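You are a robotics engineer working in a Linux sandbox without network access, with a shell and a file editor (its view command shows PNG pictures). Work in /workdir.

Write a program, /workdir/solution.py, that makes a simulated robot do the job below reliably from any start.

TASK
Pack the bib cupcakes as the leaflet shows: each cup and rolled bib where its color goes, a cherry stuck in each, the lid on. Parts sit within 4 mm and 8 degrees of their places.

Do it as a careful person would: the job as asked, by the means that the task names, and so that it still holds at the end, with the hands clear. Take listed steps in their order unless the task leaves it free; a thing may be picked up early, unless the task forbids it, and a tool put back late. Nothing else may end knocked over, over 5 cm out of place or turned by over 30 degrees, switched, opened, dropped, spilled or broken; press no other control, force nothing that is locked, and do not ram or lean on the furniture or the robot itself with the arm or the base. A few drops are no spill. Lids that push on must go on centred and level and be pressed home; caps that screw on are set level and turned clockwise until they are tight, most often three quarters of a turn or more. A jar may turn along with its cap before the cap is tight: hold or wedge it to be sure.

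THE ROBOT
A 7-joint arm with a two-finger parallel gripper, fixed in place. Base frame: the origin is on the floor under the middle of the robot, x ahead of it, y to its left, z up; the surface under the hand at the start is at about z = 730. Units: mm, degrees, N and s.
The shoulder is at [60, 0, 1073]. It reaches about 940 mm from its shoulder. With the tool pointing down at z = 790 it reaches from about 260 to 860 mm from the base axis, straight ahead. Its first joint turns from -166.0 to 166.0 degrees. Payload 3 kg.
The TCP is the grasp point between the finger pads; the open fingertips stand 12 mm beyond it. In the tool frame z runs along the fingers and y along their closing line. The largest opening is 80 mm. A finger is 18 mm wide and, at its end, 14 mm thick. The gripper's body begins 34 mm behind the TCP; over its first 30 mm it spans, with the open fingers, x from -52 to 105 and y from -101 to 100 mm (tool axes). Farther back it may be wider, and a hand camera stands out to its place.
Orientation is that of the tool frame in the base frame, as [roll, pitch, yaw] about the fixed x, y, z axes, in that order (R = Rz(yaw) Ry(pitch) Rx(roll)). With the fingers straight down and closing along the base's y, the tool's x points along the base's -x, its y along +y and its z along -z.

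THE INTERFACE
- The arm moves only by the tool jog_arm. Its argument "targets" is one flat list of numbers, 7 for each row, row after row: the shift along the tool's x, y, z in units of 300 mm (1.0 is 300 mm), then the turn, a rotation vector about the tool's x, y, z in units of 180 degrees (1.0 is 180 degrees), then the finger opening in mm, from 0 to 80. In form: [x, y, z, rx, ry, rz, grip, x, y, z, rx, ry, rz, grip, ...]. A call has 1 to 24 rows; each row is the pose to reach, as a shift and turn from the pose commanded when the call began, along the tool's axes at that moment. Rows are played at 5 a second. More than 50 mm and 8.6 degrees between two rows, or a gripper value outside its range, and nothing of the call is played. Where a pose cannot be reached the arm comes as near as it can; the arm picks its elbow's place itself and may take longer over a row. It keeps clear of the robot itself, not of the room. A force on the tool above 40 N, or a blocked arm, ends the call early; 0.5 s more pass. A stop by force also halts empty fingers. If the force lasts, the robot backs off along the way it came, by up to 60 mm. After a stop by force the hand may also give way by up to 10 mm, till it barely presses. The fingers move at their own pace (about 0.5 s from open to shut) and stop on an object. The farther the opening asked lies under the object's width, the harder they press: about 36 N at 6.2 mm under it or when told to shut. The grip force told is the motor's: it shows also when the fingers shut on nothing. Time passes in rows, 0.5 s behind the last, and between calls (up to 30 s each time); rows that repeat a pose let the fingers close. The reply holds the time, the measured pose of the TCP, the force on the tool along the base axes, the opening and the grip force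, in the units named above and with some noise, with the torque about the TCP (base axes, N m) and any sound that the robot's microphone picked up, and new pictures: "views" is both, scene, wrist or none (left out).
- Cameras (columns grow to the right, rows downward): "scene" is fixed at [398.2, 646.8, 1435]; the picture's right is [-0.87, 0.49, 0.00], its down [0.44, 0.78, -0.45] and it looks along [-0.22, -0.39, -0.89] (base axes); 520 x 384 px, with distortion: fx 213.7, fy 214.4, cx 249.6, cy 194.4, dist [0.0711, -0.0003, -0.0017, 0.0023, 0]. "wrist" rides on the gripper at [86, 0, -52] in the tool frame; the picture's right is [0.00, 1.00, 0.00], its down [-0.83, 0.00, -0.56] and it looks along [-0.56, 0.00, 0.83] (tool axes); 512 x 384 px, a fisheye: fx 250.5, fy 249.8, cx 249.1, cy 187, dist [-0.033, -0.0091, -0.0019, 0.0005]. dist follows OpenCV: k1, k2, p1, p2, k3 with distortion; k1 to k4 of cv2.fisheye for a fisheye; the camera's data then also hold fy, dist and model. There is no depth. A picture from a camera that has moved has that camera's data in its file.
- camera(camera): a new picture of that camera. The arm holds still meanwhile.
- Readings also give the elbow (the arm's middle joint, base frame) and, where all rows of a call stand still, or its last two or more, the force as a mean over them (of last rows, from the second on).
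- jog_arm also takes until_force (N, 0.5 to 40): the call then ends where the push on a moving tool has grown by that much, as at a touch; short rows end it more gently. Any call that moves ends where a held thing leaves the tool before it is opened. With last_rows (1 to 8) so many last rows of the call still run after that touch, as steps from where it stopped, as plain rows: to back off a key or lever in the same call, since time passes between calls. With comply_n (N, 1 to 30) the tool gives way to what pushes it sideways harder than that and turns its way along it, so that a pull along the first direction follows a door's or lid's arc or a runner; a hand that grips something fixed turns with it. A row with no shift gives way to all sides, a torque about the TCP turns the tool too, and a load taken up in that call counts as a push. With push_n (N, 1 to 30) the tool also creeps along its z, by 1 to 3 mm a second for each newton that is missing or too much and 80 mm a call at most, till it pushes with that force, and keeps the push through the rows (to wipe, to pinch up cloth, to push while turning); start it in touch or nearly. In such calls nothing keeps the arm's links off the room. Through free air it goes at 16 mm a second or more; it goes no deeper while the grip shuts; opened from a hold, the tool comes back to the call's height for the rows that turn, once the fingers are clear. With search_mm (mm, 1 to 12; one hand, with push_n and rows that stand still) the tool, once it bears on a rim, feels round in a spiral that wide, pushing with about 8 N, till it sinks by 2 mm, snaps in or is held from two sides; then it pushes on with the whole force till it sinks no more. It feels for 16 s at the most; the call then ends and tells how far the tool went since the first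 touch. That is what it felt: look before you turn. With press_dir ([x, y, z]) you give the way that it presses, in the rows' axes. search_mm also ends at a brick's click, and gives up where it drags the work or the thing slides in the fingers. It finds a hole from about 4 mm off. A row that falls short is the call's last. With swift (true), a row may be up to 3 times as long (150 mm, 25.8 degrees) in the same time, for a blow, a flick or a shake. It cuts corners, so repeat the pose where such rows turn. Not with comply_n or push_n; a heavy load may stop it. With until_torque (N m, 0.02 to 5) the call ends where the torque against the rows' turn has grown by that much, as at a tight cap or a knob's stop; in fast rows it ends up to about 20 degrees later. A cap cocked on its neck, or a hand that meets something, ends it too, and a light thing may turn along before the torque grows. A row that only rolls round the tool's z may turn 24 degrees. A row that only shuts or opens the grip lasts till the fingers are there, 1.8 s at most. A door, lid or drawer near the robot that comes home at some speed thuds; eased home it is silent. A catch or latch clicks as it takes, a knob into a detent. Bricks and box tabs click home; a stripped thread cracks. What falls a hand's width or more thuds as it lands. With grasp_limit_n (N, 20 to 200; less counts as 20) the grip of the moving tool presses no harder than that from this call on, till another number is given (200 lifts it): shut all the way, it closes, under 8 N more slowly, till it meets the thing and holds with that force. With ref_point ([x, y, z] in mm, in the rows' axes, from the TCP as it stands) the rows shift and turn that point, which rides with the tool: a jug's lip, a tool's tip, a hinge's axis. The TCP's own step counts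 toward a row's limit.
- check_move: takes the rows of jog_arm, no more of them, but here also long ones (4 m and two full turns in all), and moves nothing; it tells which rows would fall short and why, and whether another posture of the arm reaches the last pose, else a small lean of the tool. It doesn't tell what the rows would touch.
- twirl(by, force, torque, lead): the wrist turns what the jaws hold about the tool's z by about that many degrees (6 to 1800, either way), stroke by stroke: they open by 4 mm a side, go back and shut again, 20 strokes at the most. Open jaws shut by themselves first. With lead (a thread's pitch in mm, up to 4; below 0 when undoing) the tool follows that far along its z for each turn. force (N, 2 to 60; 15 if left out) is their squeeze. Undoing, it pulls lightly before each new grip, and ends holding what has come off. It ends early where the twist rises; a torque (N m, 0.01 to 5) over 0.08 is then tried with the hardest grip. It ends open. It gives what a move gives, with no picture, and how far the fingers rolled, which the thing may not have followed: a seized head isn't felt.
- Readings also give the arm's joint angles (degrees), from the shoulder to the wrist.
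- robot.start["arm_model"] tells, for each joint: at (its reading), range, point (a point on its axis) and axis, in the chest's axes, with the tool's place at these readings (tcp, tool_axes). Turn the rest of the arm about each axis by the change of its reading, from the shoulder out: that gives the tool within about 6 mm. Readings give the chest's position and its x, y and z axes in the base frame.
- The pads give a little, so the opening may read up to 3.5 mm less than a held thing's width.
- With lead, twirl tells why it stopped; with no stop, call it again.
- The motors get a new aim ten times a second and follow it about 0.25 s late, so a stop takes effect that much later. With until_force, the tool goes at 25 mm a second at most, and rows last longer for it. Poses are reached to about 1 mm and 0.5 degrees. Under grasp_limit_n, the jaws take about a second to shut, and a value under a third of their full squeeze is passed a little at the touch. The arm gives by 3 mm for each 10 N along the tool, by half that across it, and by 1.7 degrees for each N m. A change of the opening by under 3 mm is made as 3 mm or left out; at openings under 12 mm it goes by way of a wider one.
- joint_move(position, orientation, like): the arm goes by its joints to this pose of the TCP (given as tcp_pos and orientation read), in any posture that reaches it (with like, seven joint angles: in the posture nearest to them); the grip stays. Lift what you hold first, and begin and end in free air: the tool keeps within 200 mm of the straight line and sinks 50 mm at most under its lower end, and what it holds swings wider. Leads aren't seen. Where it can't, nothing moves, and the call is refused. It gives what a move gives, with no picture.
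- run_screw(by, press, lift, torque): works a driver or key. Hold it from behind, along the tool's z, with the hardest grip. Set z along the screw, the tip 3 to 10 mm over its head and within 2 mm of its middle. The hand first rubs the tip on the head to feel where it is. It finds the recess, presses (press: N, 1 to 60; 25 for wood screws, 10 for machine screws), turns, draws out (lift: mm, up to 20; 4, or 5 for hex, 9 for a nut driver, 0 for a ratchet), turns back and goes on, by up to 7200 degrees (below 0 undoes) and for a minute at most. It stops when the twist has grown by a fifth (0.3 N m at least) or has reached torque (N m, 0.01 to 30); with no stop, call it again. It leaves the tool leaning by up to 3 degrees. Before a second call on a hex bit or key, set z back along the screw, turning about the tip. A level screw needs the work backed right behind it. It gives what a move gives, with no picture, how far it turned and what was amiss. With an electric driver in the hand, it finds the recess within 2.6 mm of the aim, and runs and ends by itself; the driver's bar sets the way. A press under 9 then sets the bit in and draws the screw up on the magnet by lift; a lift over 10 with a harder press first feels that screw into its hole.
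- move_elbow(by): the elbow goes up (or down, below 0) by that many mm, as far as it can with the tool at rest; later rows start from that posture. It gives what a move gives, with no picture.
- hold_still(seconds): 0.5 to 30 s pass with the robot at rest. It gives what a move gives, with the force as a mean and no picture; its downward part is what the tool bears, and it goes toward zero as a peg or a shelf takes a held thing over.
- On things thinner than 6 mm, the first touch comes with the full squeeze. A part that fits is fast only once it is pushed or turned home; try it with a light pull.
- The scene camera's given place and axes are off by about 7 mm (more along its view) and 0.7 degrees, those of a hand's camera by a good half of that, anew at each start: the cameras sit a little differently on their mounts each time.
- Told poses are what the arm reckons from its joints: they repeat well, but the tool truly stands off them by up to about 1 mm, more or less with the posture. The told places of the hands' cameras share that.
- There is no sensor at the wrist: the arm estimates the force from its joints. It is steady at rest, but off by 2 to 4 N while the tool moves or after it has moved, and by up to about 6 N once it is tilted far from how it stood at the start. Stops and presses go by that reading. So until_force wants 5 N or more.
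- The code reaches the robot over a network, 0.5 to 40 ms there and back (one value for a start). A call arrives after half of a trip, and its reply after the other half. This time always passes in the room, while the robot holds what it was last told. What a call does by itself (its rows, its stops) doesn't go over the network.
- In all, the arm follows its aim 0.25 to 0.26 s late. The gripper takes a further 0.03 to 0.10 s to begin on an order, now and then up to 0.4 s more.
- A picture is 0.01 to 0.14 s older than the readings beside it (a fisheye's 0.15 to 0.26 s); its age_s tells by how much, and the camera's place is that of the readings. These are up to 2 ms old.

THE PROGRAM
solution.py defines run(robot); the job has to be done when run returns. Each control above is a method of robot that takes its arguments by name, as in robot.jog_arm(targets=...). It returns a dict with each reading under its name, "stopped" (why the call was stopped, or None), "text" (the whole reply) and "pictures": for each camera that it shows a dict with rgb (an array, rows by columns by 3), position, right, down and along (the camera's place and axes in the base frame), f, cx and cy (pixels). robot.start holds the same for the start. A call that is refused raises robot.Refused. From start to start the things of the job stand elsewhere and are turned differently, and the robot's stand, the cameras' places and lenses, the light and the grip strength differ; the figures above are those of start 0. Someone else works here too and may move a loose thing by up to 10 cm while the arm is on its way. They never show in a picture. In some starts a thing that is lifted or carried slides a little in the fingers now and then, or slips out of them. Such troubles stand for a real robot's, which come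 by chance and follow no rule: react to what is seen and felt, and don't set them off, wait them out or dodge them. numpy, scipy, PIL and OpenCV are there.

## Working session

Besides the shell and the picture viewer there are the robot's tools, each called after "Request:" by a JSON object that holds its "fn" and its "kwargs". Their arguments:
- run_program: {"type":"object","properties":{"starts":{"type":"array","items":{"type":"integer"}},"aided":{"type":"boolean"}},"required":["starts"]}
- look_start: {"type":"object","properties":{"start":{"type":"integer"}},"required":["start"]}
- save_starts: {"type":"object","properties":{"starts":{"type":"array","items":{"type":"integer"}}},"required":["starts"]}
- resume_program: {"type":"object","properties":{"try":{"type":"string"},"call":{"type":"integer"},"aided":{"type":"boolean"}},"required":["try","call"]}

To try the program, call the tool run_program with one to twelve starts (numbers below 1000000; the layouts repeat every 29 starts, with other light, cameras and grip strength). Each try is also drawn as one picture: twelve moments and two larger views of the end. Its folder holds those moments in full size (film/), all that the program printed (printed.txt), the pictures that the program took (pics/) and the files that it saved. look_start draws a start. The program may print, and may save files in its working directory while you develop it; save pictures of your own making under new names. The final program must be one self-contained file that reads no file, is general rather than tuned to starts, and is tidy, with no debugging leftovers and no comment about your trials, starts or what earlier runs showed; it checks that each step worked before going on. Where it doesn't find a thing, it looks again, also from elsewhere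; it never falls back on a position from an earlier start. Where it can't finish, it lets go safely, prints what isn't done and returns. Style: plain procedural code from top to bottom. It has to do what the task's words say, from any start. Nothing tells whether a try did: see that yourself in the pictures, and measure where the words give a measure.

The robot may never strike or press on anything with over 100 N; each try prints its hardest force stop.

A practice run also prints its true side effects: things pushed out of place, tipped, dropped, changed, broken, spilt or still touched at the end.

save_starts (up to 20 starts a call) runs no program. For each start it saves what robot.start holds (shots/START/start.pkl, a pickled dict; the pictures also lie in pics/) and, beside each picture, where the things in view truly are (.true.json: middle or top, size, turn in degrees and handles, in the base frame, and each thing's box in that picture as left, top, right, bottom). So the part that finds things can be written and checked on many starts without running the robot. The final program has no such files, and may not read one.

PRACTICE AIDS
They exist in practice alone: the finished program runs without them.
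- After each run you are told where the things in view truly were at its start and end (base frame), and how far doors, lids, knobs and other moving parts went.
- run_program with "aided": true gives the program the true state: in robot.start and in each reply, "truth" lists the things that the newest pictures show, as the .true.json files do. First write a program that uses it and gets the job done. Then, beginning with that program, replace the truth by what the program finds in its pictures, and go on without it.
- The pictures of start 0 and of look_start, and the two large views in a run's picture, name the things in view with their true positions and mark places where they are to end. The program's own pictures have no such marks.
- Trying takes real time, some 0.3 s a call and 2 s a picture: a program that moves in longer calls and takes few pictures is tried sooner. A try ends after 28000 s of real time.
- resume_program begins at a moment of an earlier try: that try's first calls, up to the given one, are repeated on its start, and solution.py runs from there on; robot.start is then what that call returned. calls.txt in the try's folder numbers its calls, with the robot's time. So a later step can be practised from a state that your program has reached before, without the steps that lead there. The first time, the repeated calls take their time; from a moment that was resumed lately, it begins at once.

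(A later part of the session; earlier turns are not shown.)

```bash
cd /workdir && ls && ls src dev && cat src/a_head.py
```

```text
dev
pics
runs
shots
solution.py
src
start0
dev:
a.png
b.png
base.py
base2.py
c.png
cal.pkl
col.pkl
collect.py
d.png
k1.py
kin.py
lm.py
m_scene0.png
m_scene1.png
m_scene2.png
m_scene3.png
m_wrist0.png
m_wrist1.png
m_wrist2.png
m_wrist3.png
mm.py
mont.py
off.py
p1.py
p2.py
p3.py
p4.py
p5.py
p6.py
rec.py
sol.py
t1.py
t2.py
t3.py
t4.py
t5.py
t6.py
t7.py
t8.py
tab.py
vis.py

src:
a_head.py
b_move.py
c_see.py
"""Pack the bib cupcakes: insert, four cups, four rolled bibs, four cherries, lid.

Units are mm, degrees and N. A tool pose is [x, y, z, heading, tilt, roll]. A thing is a dict with its
kind, its colour, its place p and its axes R. The place is the middle of its foot (of the ball, for a cherry).
"""
import itertools

import cv2
import numpy as np
from scipy.ndimage import map_coordinates
from scipy.optimize import least_squares
from scipy.spatial.transform import Rotation

# The leaflet's plan, seen from the heart on the box: place in the box (x right, y back), cup, bib.
PLAN = [((-40.5, -40.5), "brown", "green"), ((40.5, -40.5), "white", "blue"),
        ((-40.5, 40.5), "white", "pink"), ((40.5, 40.5), "brown", "yellow")]

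TABLE = 730.0
TRAY_FLOOR = TABLE + 5
BOX_FLOOR = 4.0         # heights above the foot of the box
BOX_SHOULDER = 22.0
BOX_TOP = 36.0
PLATE = 20.0            # top of the insert's plate above its foot
BALL = 8.8              # radius of a cherry
STICK = 34.3            # from the middle of the ball to the tip of the stick

UP = np.array([0.0, 0.0, 1.0])
FLIP = np.diag([-1.0, 1.0, -1.0])

S = {}                  # what the program knows at the moment


class Trouble(Exception):
    """A step did not work out."""


# ---------------------------------------------------------------- geometry

def turn(vector):
    return Rotation.from_rotvec(vector, degrees=True).as_matrix()


def rz(angle):
    c, s = np.cos(np.radians(angle)), np.sin(np.radians(angle))
    return np.array([[c, -s, 0], [s, c, 0], [0, 0, 1]])


def way(angle):
    return rz(angle)[:, 0]


def bearing(v):
    return np.degrees(np.arctan2(v[1], v[0]))


def wrap(angle, period=360):
    return (angle + period / 2) % period - period / 2


def size(v):
    return np.linalg.norm(v, axis=-1)


def unit(v):
    return v / (size(v)[..., None] + 1e-12)


def between(a, b):
    return np.degrees(np.arccos(np.clip(unit(a) @ unit(b), -1, 1)))


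def align(a, b):
    """The shortest turn that takes direction a to direction b."""
    axis = np.cross(a, b)
    return turn(between(a, b) * (unit(axis) if size(axis) > 1e-9 else way(bearing(a) + 90)))


def grid(*values):
    return np.array(list(itertools.product(*values)), float)


def make(kind, p, R=np.eye(3), colour=None):
    return {"kind": kind, "colour": colour, "p": np.array(p, float), "R": np.array(R, float)}


def world(thing, points):
    return np.asarray(points, float) @ thing["R"].T + thing["p"]


def local(thing, points):
    return (np.asarray(points, float) - thing["p"]) @ thing["R"]


def lean(thing):
    return between(thing["R"][:, 2], UP)


def yaw(thing):
    return bearing(thing["R"][:, 0])


def name(thing):
    return " ".join(filter(None, [thing["colour"] if thing["kind"] in ("cup", "bib") else None, thing["kind"]]))


def axes(pose):
    """The tool's axes. The camera trails the heading; a positive tilt points the fingers along it."""
    return rz(pose[3]) @ turn([pose[5], -pose[4], 0]) @ FLIP


def pose_of(p, R, near=None):
    """The pose of a tool frame, with the heading wound to where the last joint has room."""
    near = bearing(p) + 45 if near is None else near
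    q = Rotation.from_matrix(R @ FLIP).as_quat()
    heading = near + wrap(2 * np.degrees(np.arctan2(q[2], q[3])) - near)
    swing = Rotation.from_matrix(rz(-heading) @ R @ FLIP).as_rotvec(degrees=True)
    return np.r_[p, heading, -swing[1], swing[0]]


def aimed(p, heading, tilt=0.0, roll=0.0):
    return pose_of(p, axes([0, 0, 0, heading, tilt, roll]))


def shifted(pose, by):
    return pose + np.r_[by, 0, 0, 0]
```

```bash
cd /workdir && cat src/b_move.py
```

```text
# ---------------------------------------------------------------- the arm and the room it needs

def arm(joints):
    """Place, axes and Jacobian of the tool at these joint angles."""
    model = S["arm"]
    R, shift, lines, points = np.eye(3), np.zeros(3), [], []
    for axis, cross, point, angle in zip(model["axis"], model["cross"], model["point"],
                                         np.radians(joints - model["at"])):
        lines.append(R @ axis)
        points.append(R @ point + shift)
        r = np.eye(3) + np.sin(angle) * cross + (1 - np.cos(angle)) * cross @ cross
        shift, R = shift + R @ (point - r @ point), R @ r
    p, lines = R @ model["tcp"] + shift, np.array(lines)
    return p, R @ model["tool"], np.vstack([np.cross(lines, p - np.array(points)).T, 200 * lines.T])


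def follow(joints, poses):
    """The joint angles after following the poses; None near a limit, a stretched elbow or a straight wrist."""
    low, high = S["arm"]["range"].T
    for pose in poses:
        goal = axes(pose)
        for _ in range(6):
            p, R, J = arm(joints)
            miss = np.r_[pose[:3] - p, 200 * Rotation.from_matrix(goal @ R.T).as_rotvec()]
            if size(miss) < 1:
                break
            joints = joints + np.degrees(J.T @ np.linalg.solve(J @ J.T + 25 * np.eye(6), miss))
        else:
            return None
        room = np.minimum(joints - low, high - joints).min()
        if min(room - 5, joints[3] - 34, joints[5] - 14) < S["slack"]:
            return None
    return joints


def hand_points(opening):
    """Points on the hand in the tool frame, and a radius round each."""
    parts = [grid([-20, 0, 20], range(-100, 101, 10), [-34]), grid([-30, 30], range(-100, 101, 25), [-64, -100]),
             grid([-52, -36], [-21, 0, 21], [-37, -75])]
    for x, z in (100, -42), (110, -56), (115, -72), (86, -48), (72, -55), (45, -62):
        parts.append(grid([x], [-18, 0, 18], [z]))
    for z, inner, outer in (12.3, 0, 14.2), (3, 0, 14.2), (-6, 0, 15), (-20, 4, 26), (-30, 8, 34):
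        y = opening / 2 + np.linspace(inner, outer, 4)
        parts.append(grid([-9, -3, 3, 9], np.r_[y, -y], [z]))
    points = np.vstack(parts + [grid([0], [0], [-120, -170, -220])])
    return points, np.r_[np.zeros(len(points) - 3), 55, 60, 75]


def frame_of(half_x, half_y, thick, height):
    return [((s * (half_x - thick / 2), 0, height / 2), (thick / 2, half_y, height / 2)) for s in (-1, 1)] + \
           [((0, s * (half_y - thick / 2), height / 2), (half_x, thick / 2, height / 2)) for s in (-1, 1)]


# The solids of each kind: middle and half sizes of a block, or middle, radius and half height of a cylinder.
SOLIDS = {
    "box": frame_of(84.5, 84.5, 6.1, BOX_SHOULDER) + frame_of(81, 81, 2.6, BOX_TOP),
    "insert": [((0, 0, 10), (77.2, 77.2, 10)), ((0, 0, 34), (12, 1, 14))],
    "lid": [((0, 0, 39), (84.5, 84.5, 39)), ((0, 0, 87), (8, 8, 9)), ((0, 0, 82), (33, 7, 4)),
            ((0, 0, 82), (7, 33, 4))],
    "cup": [((0, 0, 28.5), (27.5, 9.5)), ((0, 0, 9.5), (24.5, 9.5))],
    "bib": [((0, 0, 28), (24, 28))],
    "cherry": [((0, 0, 0), (BALL, BALL)), ((0, 0, -STICK / 2), (2, STICK / 2))],
    "holder": [((0, 0, 7), (11, 11, 7))],
    "tray": frame_of(130, 185, 5, 13),
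    "leaflet": [((0, 155, -40), (213, 160, 43))],
}


def distance(thing, points):
    """Distance of each point from a thing; below 0 inside it."""
    points, nearest = local(thing, points), np.inf
    for middle, half in SOLIDS[thing["kind"]]:
        d = points - middle
        if len(half) == 2:
            d = np.stack([size(d[..., :2]), d[..., 2]], -1)
        d = abs(d) - half
        nearest = np.minimum(nearest, size(np.maximum(d, 0)) + np.minimum(d.max(-1), 0))
    return nearest


def corners(thing):
    """Points spread over the outside of a thing, in its own frame."""
    points = []
    for middle, half in SOLIDS[thing["kind"]]:
        if len(half) == 2:
            points += [middle + way(a) * half[0] + UP * z for a in range(0, 360, 30) for z in (-half[1], half[1])]
        else:
            points += list(middle + grid(np.linspace(-1, 1, 7), np.linspace(-1, 1, 7), [-1, 1]) * half)
    return np.array(points)


def clearance(poses, opening, skip=(), load=None):
    """The least room that the hand, and a load given in the tool frame, has at these poses."""
    points, radius = hand_points(opening)
    if load is not None:
        points = np.vstack([points, world(load, corners(load))])
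        radius = np.r_[radius, np.zeros(len(points) - len(radius))]
    points = np.array([points @ axes(pose).T + pose[:3] for pose in poses])
    raised = points[..., 2] > 1e9 if load is not None else (points - np.array(poses)[:, None, :3]) @ UP < 1e9
    room = points[..., 2] - radius - TRAY_FLOOR
    room = room[:, size(hand_points(opening)[0][:, [0, 2]]) > 16].min() if load is None else room.min()
    for thing in S["things"]:
        if not any(thing is other for other in skip):
            room = min(room, (distance(thing, points) - radius).min())
    return room


def steps(start, stops, length=45.0):
    """Rows of poses from the start through the stops."""
    rows = []
    for stop in stops:
        d = stop - start
        count = int(np.ceil(max(size(d[:3]) / length, (abs(d[3]) + size(d[4:])) / 8, 1e-3)))
        rows += [start + d * (i + 1) / count for i in range(count)]
        start = stop
    return rows


def route(start, joints, goal, load=None, then=()):
    """Stops of a free way to the goal, and the joint angles at the end of what follows it; None if there is none."""
    for rise in 0, 40, 110:
        top = max(start[2], goal[2]) + rise
        up, over = (np.r_[pose[:2], top, pose[3:]] for pose in (start, goal))
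        middle = (up + over) / 2 * [1, 1, 1, 1, 0, 0]
        reach = np.clip(min(size(up[:2]), size(over[:2])), 480, 620)
        near = [np.r_[unit(pose[:2]) * reach, pose[2:4], 0, 0] for pose in (up, over)]
        for stops in [up, over], [up, middle, over], [up, *near, over]:
            rows = steps(start, stops + [goal])
            need = min(12, clearance([start], S["opening"], load=load) - 1, clearance([goal], S["opening"], load=load) - 1)
            if clearance(steps(start, stops + [goal], 20), S["opening"], load=load) >= need:
                end = follow(joints, rows + steps(goal, then))
                if end is not None:
                    return stops + [goal], end
    return None


# ---------------------------------------------------------------- moving

def note(reply):
    """Take over the readings of a reply."""
    R = Rotation.from_euler("xyz", reply["orientation"], degrees=True).as_matrix()
    S["joints"] = np.array(reply["joint angles"], float)
    near = S["pose"][3] if "pose" in S else S["joints"][0] + S["joints"][2] - S["joints"][6]
    S["pose"] = pose_of(np.array(reply["tcp_pos"], float), R, near)
    S["width"], S["force"] = reply["gripper_width"], np.array(reply["wrist_force"], float)
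    return reply


def play(stops, length=45.0, **options):
    """Move through the stops. Returns why the arm stopped early, or None."""
    rows = steps(S["pose"], stops, length)
    while rows:
        part, rows = rows[:22], rows[22:]
        p, R, targets = S["pose"][:3], axes(S["pose"]), []
        for pose in part + part[-1:]:
            twist = Rotation.from_matrix(R.T @ axes(pose)).as_rotvec() / np.pi
            targets += [*(R.T @ (pose[:3] - p) / 300), *twist, S["opening"]]
        reply = S["robot"].jog_arm(targets=[float(t) for t in targets], **options)
        S["pose"] = part[-1] if not reply["stopped"] else min(part, key=lambda r: size(r[:3] - reply["tcp_pos"]))
        if note(reply)["stopped"]:
            return reply["stopped"]
    return None


def set_grip(opening, **options):
    S["opening"] = float(opening)
    note(S["robot"].jog_arm(targets=[0, 0, 0, 0, 0, 0, S["opening"]] * 3, **options))


def travel(goal):
    found = route(S["pose"], S["joints"], goal, S["load"])
    if found is None:
        raise Trouble("no free way for the arm")
    why = play(found[0], 45 if S["load"] is None else 30)
    if why:
        raise Trouble("the arm stopped: %s" % why)


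def begin(robot):
    model, chest = robot.start["arm_model"], np.array(robot.start["chest position"])
    S.clear()
    S.update(robot=robot, things=[], load=None, opening=80.0, slack=0, lens=np.zeros(6), calibrated=False)
    S["arm"] = {"at": np.array(model["at"]), "range": np.array(model["range"]), "axis": np.array(model["axis"]),
                "cross": [np.cross(np.eye(3), axis) for axis in model["axis"]],
                "point": model["point"] + chest, "tcp": model["tcp"] + chest, "tool": np.array(model["tool_axes"]).T}
    note(robot.start)
```

```bash
cd /workdir && cat src/c_see.py
```

```text
# ---------------------------------------------------------------- pictures

# Colours against the white table, as log(red / green) and log(blue / green): the pale and the strong end of each,
# the spread round that line, and the range of log brightness.
COLOURS = {
    "white": ((0.0, 0.0), (0.02, -0.02), 0.03, (-1.5, 1)), "slate": ((-0.035, 0.09), (-0.055, 0.125), 0.027, (-2, 0)),
    "blue": ((-0.15, 0.2), (-0.27, 0.33), 0.04, (-2, 0)), "green": ((-0.22, -0.09), (-0.35, -0.15), 0.05, (-2, 0)),
    "mint": ((-0.09, -0.03), (-0.14, -0.05), 0.03, (-2, 0)), "yellow": ((0.1, -0.46), (0.22, -0.85), 0.05, (-2, 0.2)),
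    "pink": ((0.22, 0.05), (0.48, 0.03), 0.05, (-1.6, 0.2)), "red": ((0.75, 0.15), (1.3, 0.25), 0.13, (-2.5, 0)),
    "brown": ((0.13, -0.03), (0.42, -0.29), 0.055, (-4, -1.3)), "wood": ((0.13, -0.19), (0.2, -0.34), 0.04, (-1.2, 0.2)),
}


def lens_of(view):
    """Place and axes of the camera, with the measured error of its mount."""
    return view["p"] + view["R"] @ S["lens"][:3], view["R"] @ turn(S["lens"][3:])


def bend(view, angle):
    k = view["dist"]
    return angle * (1 + k[0] * angle ** 2 + k[1] * angle ** 4 + k[2] * angle ** 6 + k[3] * angle ** 8)


def project(view, points):
    p, R = lens_of(view)
    q = (points - p) @ R
    out = size(q[..., :2]) + 1e-9
    return view["c"] + view["f"] * q[..., :2] * (bend(view, np.minimum(np.arctan2(out, q[..., 2]), 1.5)) / out)[..., None]


def ray(view, pixel):
    q = (np.asarray(pixel, float) - view["c"]) / view["f"]
    angles = np.linspace(0, 1.5, 600)
    angle = np.interp(size(q), bend(view, angles), angles)
    return lens_of(view)[1] @ np.r_[unit(q) * np.sin(angle), np.cos(angle)]


def sample(image, pixels):
    """Values of an image at these places; 0 outside of it."""
    flat = pixels.reshape(-1, 2).astype(np.float32)
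    padded = np.zeros((-(-max(len(flat), 1) // 512) * 512, 2), np.float32)
    padded[:len(flat)] = flat
    values = cv2.remap(image, padded.reshape(-1, 512, 2), None, cv2.INTER_LINEAR)
    return values.reshape(-1, *image.shape[2:])[:len(flat)].reshape(pixels.shape[:-1] + image.shape[2:])


def open_part(view):
    """The part of the picture that the hand does not cover."""
    height, width = view["rgb"].shape[:2]
    mask = np.zeros((height, width), np.uint8)
    cv2.circle(mask, (width // 2, height // 2), width // 2 - 6, 1, -1)
    mask[[0, 1, -2, -1]] = 0
    y = np.linspace(-110, 110, 23)
    body = project(view, world(view["tool"], np.c_[0 * y + 23, y, 0 * y - 33]))
    cv2.fillPoly(mask, [np.vstack([body, [[body[-1, 0], 999], [body[0, 0], 999]]]).round().astype(np.int32)], 0)
    pad = 1.0 if S["calibrated"] else 6.0
    outline = [(12.3, 0, 14.2), (-6, 0, 15), (-20, 2, 28), (-36, 2, 40)]
    for side in -1, 1:
        for pair in zip(outline, outline[1:]):
            points = np.vstack([grid([-9 - pad, 9 + pad], side * (view["width"] / 2 + np.array([inner - pad, outer + pad])),
                                     [z + pad]) for z, inner, outer in pair])
            hull = cv2.convexHull(project(view, world(view["tool"], points)).round().astype(np.int32))
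            cv2.fillConvexPoly(mask, hull, 0)
    return mask.astype(np.float32)


def view_of(picture):
    view = {"rgb": cv2.GaussianBlur(picture["rgb"].astype(np.float32), (0, 0), 0.7),
            "p": np.array(picture["position"]), "R": np.array([picture[k] for k in ("right", "down", "along")]).T,
            "f": np.array([picture["f"], picture["fy"]]), "c": np.array([picture["cx"], picture["cy"]]),
            "dist": picture["dist"], "tool": make("tool", S["pose"][:3], axes(S["pose"])), "width": S["width"]}
    view["open"] = open_part(view)
    return view


def look():
    return view_of(S["robot"].camera(camera="wrist")["pictures"]["wrist"])


def tones(rgb):
    log = np.log(rgb + 6)
    return np.stack([log[..., 0] - log[..., 1], log[..., 2] - log[..., 1], np.log(rgb.mean(-1) + 6)], -1)


def balance(views):
    """Take the bright table as white."""
    pixels = np.vstack([view["rgb"][view["open"] > 0] for view in views])
    bright = pixels[pixels.mean(1) >= np.percentile(pixels.mean(1), 60)]
    unclipped = bright[bright.max(1) <= max(245, np.percentile(bright.max(1), 20))]
    S["white"] = np.r_[np.median(tones(unclipped), 0)[:2], np.median(tones(bright)[:, 2])].astype(np.float32)


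def shade(view, colour):
    """How much each pixel looks like a colour, from 0 to 1. "light" is the log brightness, "busy" marks its edges."""
    if "light" not in view:
        tone, odds = tones(cv2.GaussianBlur(view["rgb"], (0, 0), 0.6)) - S["white"], {}
        for key, (pale, strong, spread, (dark, bright)) in COLOURS.items():
            d, span = tone[..., :2] - np.float32(pale), np.float32(strong) - np.float32(pale)
            off = size(d - np.clip(d @ span / (span @ span), 0, 1)[..., None] * span) / spread
            off = np.hypot(off, (tone[..., 2] - np.clip(tone[..., 2], dark, bright)) / 0.15)
            odds[key] = np.exp(-0.5 * off ** 1.5)
        total = sum(odds.values()) + 0.01
        view.update({key: value / total for key, value in odds.items()}, light=np.log(view["rgb"].mean(-1) + 6))
        view["busy"] = np.minimum(np.hypot(*np.gradient(tone[..., 2])) / 0.04, 1)
        view["rosy"], view["warm"] = view["red"] + view["pink"], np.ascontiguousarray(tone[..., 0])
    return view[colour]


# ---------------------------------------------------------------- fitting the edges of a thing

PROFILES = {"cup": [(21, 0), (27.3, 38)], "bib": [(16, 0), (24, 42), (23, 47), (19, 52), (12, 55), (5, 56)],
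            "cherry": [(8.5 * np.cos(a), 8.5 * np.sin(a)) for a in np.radians(np.arange(-85, 90, 10))]}


def line(a, b, outward, colour, count):
    """Edge points from a to b: places, directions along and across the edge, and the colour on the inner side."""
    a, b = np.array(a, float), np.array(b, float)
    points = a + (b - a) * ((np.arange(count) + 0.5) / count)[:, None]
    return points, np.tile(unit(b - a), (count, 1)), np.tile(np.array(outward, float), (count, 1)), colour


def ring(middle, radius, sign, colour, count):
    across = np.array([way(a) for a in np.arange(count) * 360 / count])
    return middle + radius * across, np.cross(UP, across), sign * across, colour


def four_times(parts):
    return [(*(a @ rz(angle).T for a in part[:3]), part[3]) for angle in range(0, 360, 90) for part in parts]


def silhouette(kind, eye, colour, count):
    points = np.vstack([ring(UP * z, r, 1, colour, 48)[0] for r, z in PROFILES[kind]])
    middle = points.mean(0)
    q = (points - eye) @ align(UP, middle - eye)
    hull = points[cv2.convexHull((100 * q[:, :2] / q[:, 2:]).astype(np.float32), returnPoints=False)[:, 0]]
    hull = np.vstack([hull, hull[:1]])
    run = np.r_[0, np.cumsum(size(np.diff(unit(hull - eye), axis=0)))]
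    points = np.stack([np.interp(np.arange(count) * run[-1] / count, run, hull[:, i]) for i in range(3)], -1)
    rays = unit(points - eye)
    along = unit(np.roll(rays, 1, 0) - np.roll(rays, -1, 0))
    across = np.cross(along, rays)
    return points, along, across * np.sign((across * (points - middle)).sum()), colour


def edges(thing, eye):
    """The edges of a thing in its own frame, as seen from a place in that frame."""
    kind = thing["kind"]
    if kind == "tool":
        return [line((9, s * 48.9, -4), (9, s * 48.9, 8), (0, -s, 0), "light", 12) for s in (-1, 1)] + \
               [line((9, s * 41, 9.1), (9, s * 48, 9.1), (0, 0, -1), "light", 12) for s in (-1, 1)]
    if kind == "insert":
        return four_times([line((-74, -77.2, PLATE), (74, -77.2, PLATE), (0, -1, 0), "yellow", 30),
                           ring(np.array([40.5, 40.5, PLATE]), 26.1, -1, "yellow", 40)])
    if kind == "box":
        return four_times([line((-76, -77.9, BOX_TOP), (76, -77.9, BOX_TOP), (0, 1, 0), "light", 24),
                           line((-79, -81, BOX_TOP), (79, -81, BOX_TOP), (0, -1, 0), "light", 24),
                           line((-82, -84.5, 0), (82, -84.5, 0), (0, -1, -1), "pink", 24)])
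    if kind == "lid":
        return four_times([line((s * 5.9, -40, 78), (s * 5.9, -82, 78), (s, 0, 0), "red", 16) for s in (-1, 1)]
                          + [line((s * 5.9, -84, 6), (s * 5.9, -84, 66), (s, 0, 0), "warm", 8) for s in (-1, 1)])
    parts = [silhouette(kind, eye, thing["colour"], 36 if kind == "cherry" else 90)]
    if kind == "cherry":
        side = unit(np.cross(UP, eye))
        parts += [line(s * side * 1.55 - UP * (BALL + 2), s * side * 1.55 - UP * (STICK - 1), s * side, "wood", 12)
                  for s in (-1, 1)]
    return parts


def hidden(thing, points, eye, inset):
    """Which points a thing hides from the eye."""
    start, step = local(thing, points), (eye - points) @ thing["R"] + 1e-9
    covered = np.zeros(len(points), bool)
    for middle, half in SOLIDS[thing["kind"]]:
        o, half = start - middle, np.array(half) - inset
        if len(half) == 2:
            a, b, c = (step[:, :2] ** 2).sum(1), (o * step)[:, :2].sum(1), (o[:, :2] ** 2).sum(1) - half[0] ** 2
            root = np.sqrt(np.maximum(b * b - a * c, 0))
            one = np.c_[(-b - root) / a, (-half[1] - o[:, 2]) / step[:, 2]]
            two = np.c_[(-b + root) / a, (half[1] - o[:, 2]) / step[:, 2]]
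        else:
            one, two = (-half - o) / step, (half - o) / step
        covered |= np.maximum(np.minimum(one, two).max(1), 0) < np.minimum(np.maximum(one, two).min(1), 1)
    return covered


def in_sight(view, points, thing=None):
    eye = lens_of(view)[0]
    seen = sample(view["open"], project(view, points)) > 0.99
    for other in S["things"] + view.get("held", []):
        if other is not thing and other["kind"] not in ("lid", "leaflet", "tray") and seen.any():
            seen &= ~hidden(other, points + 1.5 * unit(eye - points), eye, 0.0)
    return seen


def find_edges(view, thing, reach):
    """Search across each visible edge point. Gives points, image normals, pixel offsets (nan for none), pixels per mm."""
    eye = lens_of(view)[0]
    parts = edges(thing, local(thing, eye))
    points = world(thing, np.vstack([part[0] for part in parts]))
    along, across = (np.vstack([part[i] for part in parts]) @ thing["R"].T for i in (1, 2))
    colours = np.concatenate([[part[3]] * len(part[0]) for part in parts])
    own = thing is view["tool"]
    seen = in_sight(view, points, thing) | own
    if thing["kind"] in ("box", "insert"):
        seen &= ~hidden(thing, points, eye, 0.3)
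    if thing["kind"] == "insert":
        seen &= (across * unit(eye - points)).sum(1) < 0.1
    if thing["kind"] == "cherry":
        seen &= (colours == "red") | (size(np.cross(thing["p"] - points, unit(eye - points))) > BALL + 0.5)
    points, along, across, colours = points[seen], along[seen], across[seen], colours[seen]
    pixels = project(view, points)
    normal = unit(project(view, points + 0.1 * along) - pixels)[:, ::-1] * [1, -1]
    normal *= np.sign((normal * (project(view, points + 0.1 * across) - pixels)).sum(1))[:, None]
    scale = view["f"][0] / size(points - eye)
    if not len(points):
        return points, normal, scale, scale
    limit = np.maximum(reach * scale, 1.6)
    s = np.arange(-int(2 * limit.max()) - 6, int(2 * limit.max()) + 7) / 2
    where = pixels[:, None] + normal[:, None] * s[:, None]
    free = (sample(view["open"], where) > 0.99) | own
    rgb = sample(view["rgb"], where)
    change = size(np.roll(rgb, 1, 1) - np.roll(rgb, -1, 1))
    match = np.zeros(change.shape)
    for colour in set(colours):
        value = sample(shade(view, colour), where[colours == colour])
        if colour in ("light", "warm"):
            match[colours == colour] = np.clip(12 * (np.roll(value, 2, 1) - np.roll(value, -2, 1)), 0, 1)
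        else:
            match[colours == colour] = np.roll(value, 4, 1) - np.roll(value, -4, 1)
    before, after = np.roll(change, 1, 1), np.roll(change, -1, 1)
    good = (change >= before) & (change >= after) & (change > 3) & (match > 0.3) & (abs(s) <= limit[:, None]) \
        & np.roll(free, 3, 1) & np.roll(free, -3, 1)
    score = good * match * np.sqrt(change) * (1.3 - abs(s) / limit[:, None])
    best = np.arange(len(points)), score.argmax(1)
    offset = s[best[1]] + 0.25 * (before - after)[best] / np.minimum((before + after - 2 * change)[best], -1e-6)
    return points, normal, np.where(score[best] > 0, offset, np.nan), scale


def fit(thing, views, spread, reach=8.0, lens=False, pads=False):
    """Move a thing until its edges match the pictures; spread is how far it may be off in x, y, z and about them.

    With lens, the camera's mount is fitted too; with pads, the open fingers help with that.
    Returns the share of the visible edge points that match.
    """
    prior = 1 / np.r_[spread, [8, 8, 8, 1, 1, 1] if lens else []] ** 2
    total, share = np.zeros(len(prior)), 0.0
    for near in np.geomspace(reach, 1.2, 7).tolist() + [1.2] * 2:
        rows, misses, weights, matched = [], [], [], []
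        pivot = world(thing, SOLIDS[thing["kind"]][0][0]) if thing["kind"] != "box" else thing["p"]
        for view, shape in [(v, thing) for v in views] + [(v, v["tool"]) for v in views if pads]:
            points, normal, offset, scale = find_edges(view, shape, near)
            matched += list(abs(offset) < np.maximum(1.0 * scale, 0.8))
            points, normal, offset, scale = (a[np.isfinite(offset)] for a in (points, normal, offset, scale))
            pixels, columns = project(view, points), []
            for step in list(np.eye(3)) + [np.cross(axis, points - pivot) * np.pi / 180 for axis in np.eye(3)]:
                columns.append(project(view, points + 0.01 * step * (shape is thing)) - pixels)
            for step in np.eye(6) if lens else []:
                S["lens"] += 0.01 * step
                columns.append(project(view, points) - pixels)
                S["lens"] -= 0.01 * step
            rows.append((np.array(columns) * normal).sum(-1).T * 100)
            misses.append(offset)
            weights.append((1 if shape is thing else 3) / (1 + (offset / np.maximum(0.35 * near * scale, 0.5)) ** 2))
        rows, misses, weights = np.vstack(rows), np.concatenate(misses), np.concatenate(weights)
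        if len(misses) < 8:
            return 0.0
        change = np.linalg.solve(rows.T * weights @ rows + np.diag(prior), rows.T * weights @ misses - prior * total)
        total += change
        thing["p"] = pivot + change[:3] + turn(change[3:6]) @ (thing["p"] - pivot)
        thing["R"] = turn(change[3:6]) @ thing["R"]
        if lens:
            S["lens"] += change[6:]
        share = np.sum(matched) / max(len(matched), 20)
    return share


# ---------------------------------------------------------------- searching for things

def probes(thing):
    """Where a thing shows which colour: colour, weight and points, each from the thing's place."""
    kind = thing["kind"]
    if kind == "leaflet":
        def face(x, up):
            return grid(x, up, [0]) @ thing["R"].T
        return [("rosy", 0.5, face(range(107, 190, 10), [73])), ("rosy", 0.4, face([147], [35, 55, 91, 111])),
                ("rosy", -0.6, face([125, 170], [55, 91])), ("rosy", 0.2, face([-50, 49], [91])),
                ("yellow", 0.5, face([-75, -52, -30], [212])), ("busy", 0.2, face([-160, -140], [55, 73]))]
    if kind == "tray":
        inner, outer = (np.vstack([grid([-x, x], range(-160, 161, 40), [10]), grid(range(-100, 101, 40), [-y, y], [10])])
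                        for x, y in ((124, 179), (138, 193)))
        return [("slate", 1, inner), ("slate", -0.7, outer), ("slate", 0.5, grid([-60, 0, 60], [-120, -40, 40, 120], [10]))]
    if kind in ("box", "insert", "lid"):
        side = np.linspace(-70, 70, 8)
        parts = {"box": [("pink", 1.2, grid(side, [84], [11])), ("pink", -1.2, grid(side, [104], [11])),
                         ("pink", -1.2, grid([0, 40], [40], [11])), ("busy", 0.6, grid(side, [79.5], [BOX_TOP]))],
                 "insert": [("yellow", 1, np.vstack([grid(side, [72], [PLATE]), grid([0], [25, 50], [PLATE])])),
                            ("yellow", -1, grid([30, 50], [30, 50], [PLATE])),
                            ("yellow", -0.5, grid(side, [88], [PLATE]))],
                 "lid": [("red", 1, grid([0], range(10, 81, 10), [78])), ("red", 0.3, grid([0], [85], [30, 60])),
                         ("red", -1, grid([-18, 18], [45, 70], [78]))]}[kind]
        return [(colour, weight, np.vstack([points @ rz(a).T for a in range(0, 360, 90)]))
                for colour, weight, points in parts]
    pitch = {"cherry": 4, "holder": 6}.get(kind, 9)
    shape = make(kind, [0, 0, 0], thing["R"])
    height = 0 if kind == "cherry" else world(shape, corners(shape))[:, 2].mean().round()
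    flat = grid(pitch * np.arange(-9, 10), pitch * np.arange(-9, 10), [height])
    solid = np.vstack([flat + UP * z for z in ((-12, 0, 12) if pitch == 9 else (0,))])
    gap = distance(shape, flat)
    parts = [(thing["colour"], 1, solid[distance(shape, solid) < -2.5]),
             (thing["colour"], -1, flat[(gap > 0.8 * pitch) & (gap < 1.8 * pitch)])]
    if thing["colour"] == "white":
        parts.append(("busy", 0.5, world(shape, ring(UP * 38, 26.5, 1, None, 16)[0]).round() // 6 * 6 + 3))
    return parts


def search(model, views, extent, yaws=(0,), count=1, apart=30):
    """The best places for a thing within an extent of its place, at its height, with their scores."""
    pitch = 2.0 if model["kind"] in ("cherry", "holder") else 3.0
    parts = probes(model)
    margin = int(max(size(part[2][:, :2]).max() for part in parts) / pitch) + 2
    inner = int(extent / pitch)
    ticks = pitch * np.arange(-inner - margin, inner + margin + 1)
    plane = np.stack([*np.meshgrid(ticks, ticks, indexing="ij"), np.zeros((len(ticks),) * 2)], -1) + model["p"]
    scores = np.zeros((len(yaws), 2 * inner + 1, 2 * inner + 1), np.float32)
    for z in {z for part in parts for z in part[2][:, 2]}:
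        pixels = [project(view, plane + UP * z) for view in views]
        weights = [sample(view["open"], q) * (300 / size(plane - view["p"])) ** 3 for view, q in zip(views, pixels)]
        for colour, weight, points in parts:
            if z in points[:, 2]:
                seen = sum(w * sample(shade(view, colour), q) for view, q, w in zip(views, pixels, weights))
                seen = cv2.GaussianBlur((seen / (sum(weights) + 1e-3)).astype(np.float32), (0, 0), 0.8)
                seen *= weight / len(points)
                for score, angle in zip(scores, yaws):
                    for i, j in (points[points[:, 2] == z] @ rz(angle).T / pitch).round().astype(int)[:, :2] + margin:
                        score += seen[i:i + len(score), j:j + len(score)]
    plane, best, found = plane[margin:-margin, margin:-margin], scores.max(0), []
    for _ in range(count):
        i, j = np.unravel_index(best.argmax(), best.shape)
        found.append(dict(model, p=plane[i, j], R=rz(yaws[scores[:, i, j].argmax()]) @ model["R"], score=best[i, j]))
        best[size(plane - plane[i, j]) < apart] = -9
    return found
```

```bash
cd /workdir && cat dev/rec.py dev/collect.py dev/off.py dev/p3.py
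```

```text
# ---------------- dev: recording proxy
import pickle, time
np.set_printoptions(suppress=True, precision=1, linewidth=170)
class Rec:
    def __init__(s, robot):
        s.r = robot; s.start = robot.start; s.Refused = robot.Refused; s.log = []; s.n = 0; s.tag = ''
        s.truth = robot.start.get('truth', []); s.add('start', {}, robot.start)
    def add(s, call, kw, rep):
        e = {k: v for k, v in rep.items() if k not in ('pictures', 'text')}
        e['n'] = s.n; e['call'] = call; e['tag'] = s.tag; e['kw'] = {k: v for k, v in kw.items() if k != 'targets'}
        e['text'] = [l for l in rep['text'].split('\n') if l.split(':')[0] not in rep]
        e['opening'] = S.get('opening', 80.)
        e['pictures'] = {c: {k: v for k, v in p.items() if k != 'rgb'} for c, p in (rep.get('pictures') or {}).items()}
        if e['pictures'] and 'truth' in rep: s.truth = rep['truth']
        s.log.append(e)
    def __getattr__(s, call):
        def f(**kw):
            rep = getattr(s.r, call)(**kw); s.n += 1; s.add(call, kw, rep); return rep
        return f
    def save(s): pickle.dump(s.log, open('log.pkl', 'wb'))
KIND={'cupcake box':'box','card insert':'insert','clear lid':'lid','baking cup':'cup','rolled bib':'bib','felt cherry pick':'cherry','bib tray':'tray'}
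def snap(tag):
    S['robot'].tag=tag; S['robot'].camera(camera='wrist')
def tr(k): return [t for t in S['robot'].truth if KIND.get(t['name'])==k]
def view(tag,poses):
    for q in poses:
        if follow(S['joints'],steps(S['pose'],[q])) is None and route(S['pose'],S['joints'],q) is None: continue
        try: travel(q); snap(tag); return True
        except Trouble as e: print(tag,e)
    print('no view',tag); return False
def run(robot):
    R=Rec(robot); begin(R); T={}
    try:
        def sv(b,r=450):
            view('survey',[aimed(np.r_[way(b)[:2]*r,1060],b)])
            for k in KIND.values():
                if len(tr(k))>=len(T.get(k,[])): T[k]=tr(k)
        sv(bearing(S['pose']))
        c=lambda k:np.array(T[k][0]['centre'])
        if not T['box']: sv(40)
        sv(bearing(c('box'))); sv(bearing(c('box'))-27); sv(bearing(c('box'))+27)
        S['things']=[make('lid',c('lid')-UP*48,rz(T['lid'][0]['yaw']))]
        p=c('insert'); b=bearing(p)
        for az,t in((b,0),(b-90,-25),(b+90,0)):
            q=np.r_[p[:2],850]-way(az)*(10 if t else 0)
            view('insert',[aimed(q+UP*dz,az,t) for dz in(0,25,50)])
        p=c('lid'); b=bearing(p)
        for az in(b,b+50):
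            view('lid',[aimed(np.r_[p[:2]*k,910],az,t) for k,t in((1,0),(.95,5),(.92,10),(.88,15),(.82,15))])
        p=c('box'); b=bearing(p); y=b+wrap(T['box'][0]['yaw']-b,90)
        for az in(y,y-90,y+90,y+180):
            view('box',[aimed(np.r_[p[:2],850]-way(az)*d,az,t) for d,t in((70,0),(70,-12),(55,-12),(55,-25),(30,-25))])
        view('leaflet',[aimed(np.r_[p[:2]+way(b)[:2]*d,z],b,t) for d,z,t in((30,990,25),(30,1000,15),(0,1000,0))])
        if not T['tray']: T['tray']=[{'centre':np.mean([t['centre'] for t in T['cup']],0)}]
        p=c('tray'); b=bearing(p)
        view('tray',[aimed(np.r_[p[:2]-way(b)[:2]*60,960],b)])
        view('tray',[aimed(np.r_[p[:2]+way(b)[:2]*d,920],b+40) for d in (40,0,-40)])
        for k,n in(('cup',2),('bib',2),('cherry',4)):
            for t in sorted(tr(k) if len(tr(k))>=len(T[k]) else T[k],key=lambda t:t['centre'][1])[:n]:
                p=np.array(t['centre']); b=bearing(p)+(40 if k=='cup' else 0)
                view(k,[aimed(np.r_[p[:2]-way(b)[:2]*d,840],b,tl) for d,tl in((0,0),(0,-10),(20,8),(40,12),(70,15))])
    finally: R.save()
# offline helpers: load recorded runs as views
import sys,os,glob,pickle,json,time,numpy as np,cv2
np.set_printoptions(suppress=True,precision=1,linewidth=170)
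src=''.join(open(f).read() for f in sorted(glob.glob('/workdir/src/*.py'))); open('/workdir/dev/sol.py','w').write(src)
sys.path.insert(0,'/workdir/dev')
import sol; from sol import *
KIND={'cupcake box':'box','card insert':'insert','clear lid':'lid','baking cup':'cup','rolled bib':'bib','felt cherry pick':'cherry','bib tray':'tray','bib cupcake leaflet':'leaflet'}
class Fake: pass
def open_run(d):
    L=pickle.load(open(d+'/log.pkl','rb')); R=Fake(); R.start=L[0]; begin(R)
    files=sorted(glob.glob(d+'/pics/*_wrist.png'),key=lambda f:int(os.path.basename(f).split('_')[0])); E=[]; last=None
    for e in L:
        if 'orientation' in e: last=e
        if 'wrist' in e['pictures']: e['last']=last; e['file']=files[len(E)] if len(E)<len(files) else None; E.append(e)
    return E
def get(e):
    note(e['last']); p=dict(e['pictures']['wrist']); p['rgb']=cv2.imread(e['file'])[:,:,::-1]
    v=view_of(p); v['truth']=e.get('truth',[]); v['tag']=e['tag']; v['raw']=p['rgb']; return v
def from_truth(t):
    k=KIND.get(t['name']); c=np.array(t['centre'],float); R=rz(t['yaw'])
    if k=='cherry':
        if t['tilt']<20: return make(k,c+UP*12.6,colour='red')
        R=R@turn([t['tilt'],0,0]); return make(k,np.r_[(c+R[:,2]*12.7)[:2],743.7],R,'red')
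    if k: return make(k,c-UP*{'box':18,'insert':24,'lid':48,'cup':19,'bib':28,'tray':9,'leaflet':0}[k],R)
def truth(v,k=None): return [x for x in map(from_truth,v['truth']) if x and (k is None or x['kind']==k)]
def canvas(v,sc=2,gam=.8): return cv2.resize((255*(v['raw'][:,:,::-1]/255.)**gam).astype(np.uint8),None,fx=sc,fy=sc,interpolation=cv2.INTER_CUBIC)
def dots(im,uv,col,sc=2,r=0):
    for u in uv:
        x,y=np.round((u+.5)*sc-.5).astype(int); cv2.circle(im,(int(x),int(y)),r,col,-1)
def show(im,v,t,sc=2,r=1):
    P,n,o,s=find_edges(v,t,1.2); uv=project(v,P); ok=abs(o)<np.maximum(s,.8)
    dots(im,uv[ok],(0,255,0),sc,r); dots(im,uv[~ok],(255,0,255),sc,r)
def tile(ims,cols,out='/workdir/dev/a.png'):
    H=max(i.shape[0] for i in ims);W=max(i.shape[1] for i in ims)
    ims=[cv2.copyMakeBorder(i,0,H-i.shape[0],0,W-i.shape[1],0) for i in ims]
    while len(ims)%cols: ims.append(np.zeros_like(ims[0]))
    cv2.imwrite(out,np.vstack([np.hstack(ims[i:i+cols]) for i in range(0,len(ims),cols)]))
RUNS=sorted(glob.glob('/workdir/runs/01[12]_*'))
CAL=pickle.load(open('/workdir/dev/cal.pkl','rb')) if os.path.exists('/workdir/dev/cal.pkl') else {}
def prep(d,cal=True):
    E=open_run(d)
    if cal: S['lens']=CAL[d].copy(); S['calibrated']=True
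    V=[get(e) for e in E]; balance([v for v in V if v['tag']=='survey']); return V
def coloured(v,things):
    for t in things:
        if t['kind'] in('cup','bib'):
            P=world(t,grid([-10,0,10],[-10,0,10],[38 if t['kind']=='cup' else 48])); cs=('white','brown') if t['kind']=='cup' else ('blue','green','yellow','pink')
            t['colour']=max(cs,key=lambda c:sum(sample(shade(w,c)*w['open'],project(w,P)).sum() for w in v))
    return things
from off import *
LT={'30':(721,616,-49),'31':(684,717,-44),'34':(689,826,-32),'42':(687,683,-43),'48':(994,130,-94),'55':(614,824,-53),'29':(609,794,-45)}
for d in RUNS:
    V=prep(d,False); W=[v for v in V if v['tag']=='survey']; T=time.time(); out=d[-2:]
    mid=way(bearing(W[0]['tool']['p']))*600
    for k,z,ys in(('box',730,range(0,90,5)),('insert',735,range(0,90,5)),('lid',735,range(0,90,5)),('tray',730,range(0,180,3))):
        t0=[t for v in V for t in truth(v,k)][0]
        for VV in(W[:1],W):
            f=search(make(k,mid+UP*z),VV,550,ys,2,120)
            out+=' %s %.2f/%.2f %2.0f,%d'%(k if VV is not W else '',f[0]['score'],f[1]['score'],size((f[0]['p']-t0['p'])[:2]),wrap(yaw(f[0])-yaw(t0),90))
        out+=' |'
        if k=='box': box=f[0]
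    S['lens']=CAL[d]
    tr=[t for v in V for t in v['truth'] if 'leaflet' in t['name']]; x,y,a=(*tr[0]['centre'][:2],tr[0]['yaw']) if tr else LT[d[-2:]]
    ty=bearing(box['p'])-90
    f=search(make('leaflet',box['p']+way(ty+90)*220,turn([58,0,0])),W,220,np.arange(ty-36,ty+37,3),2,80)
    print(out,'leaf %.2f/%.2f'%(f[0]['score'],f[1]['score']),((f[0]['p']-[x,y,730])@rz(a)+[0,104,0])[:2],round(wrap(yaw(f[0])-a)),'%.0fs'%(time.time()-T))
```

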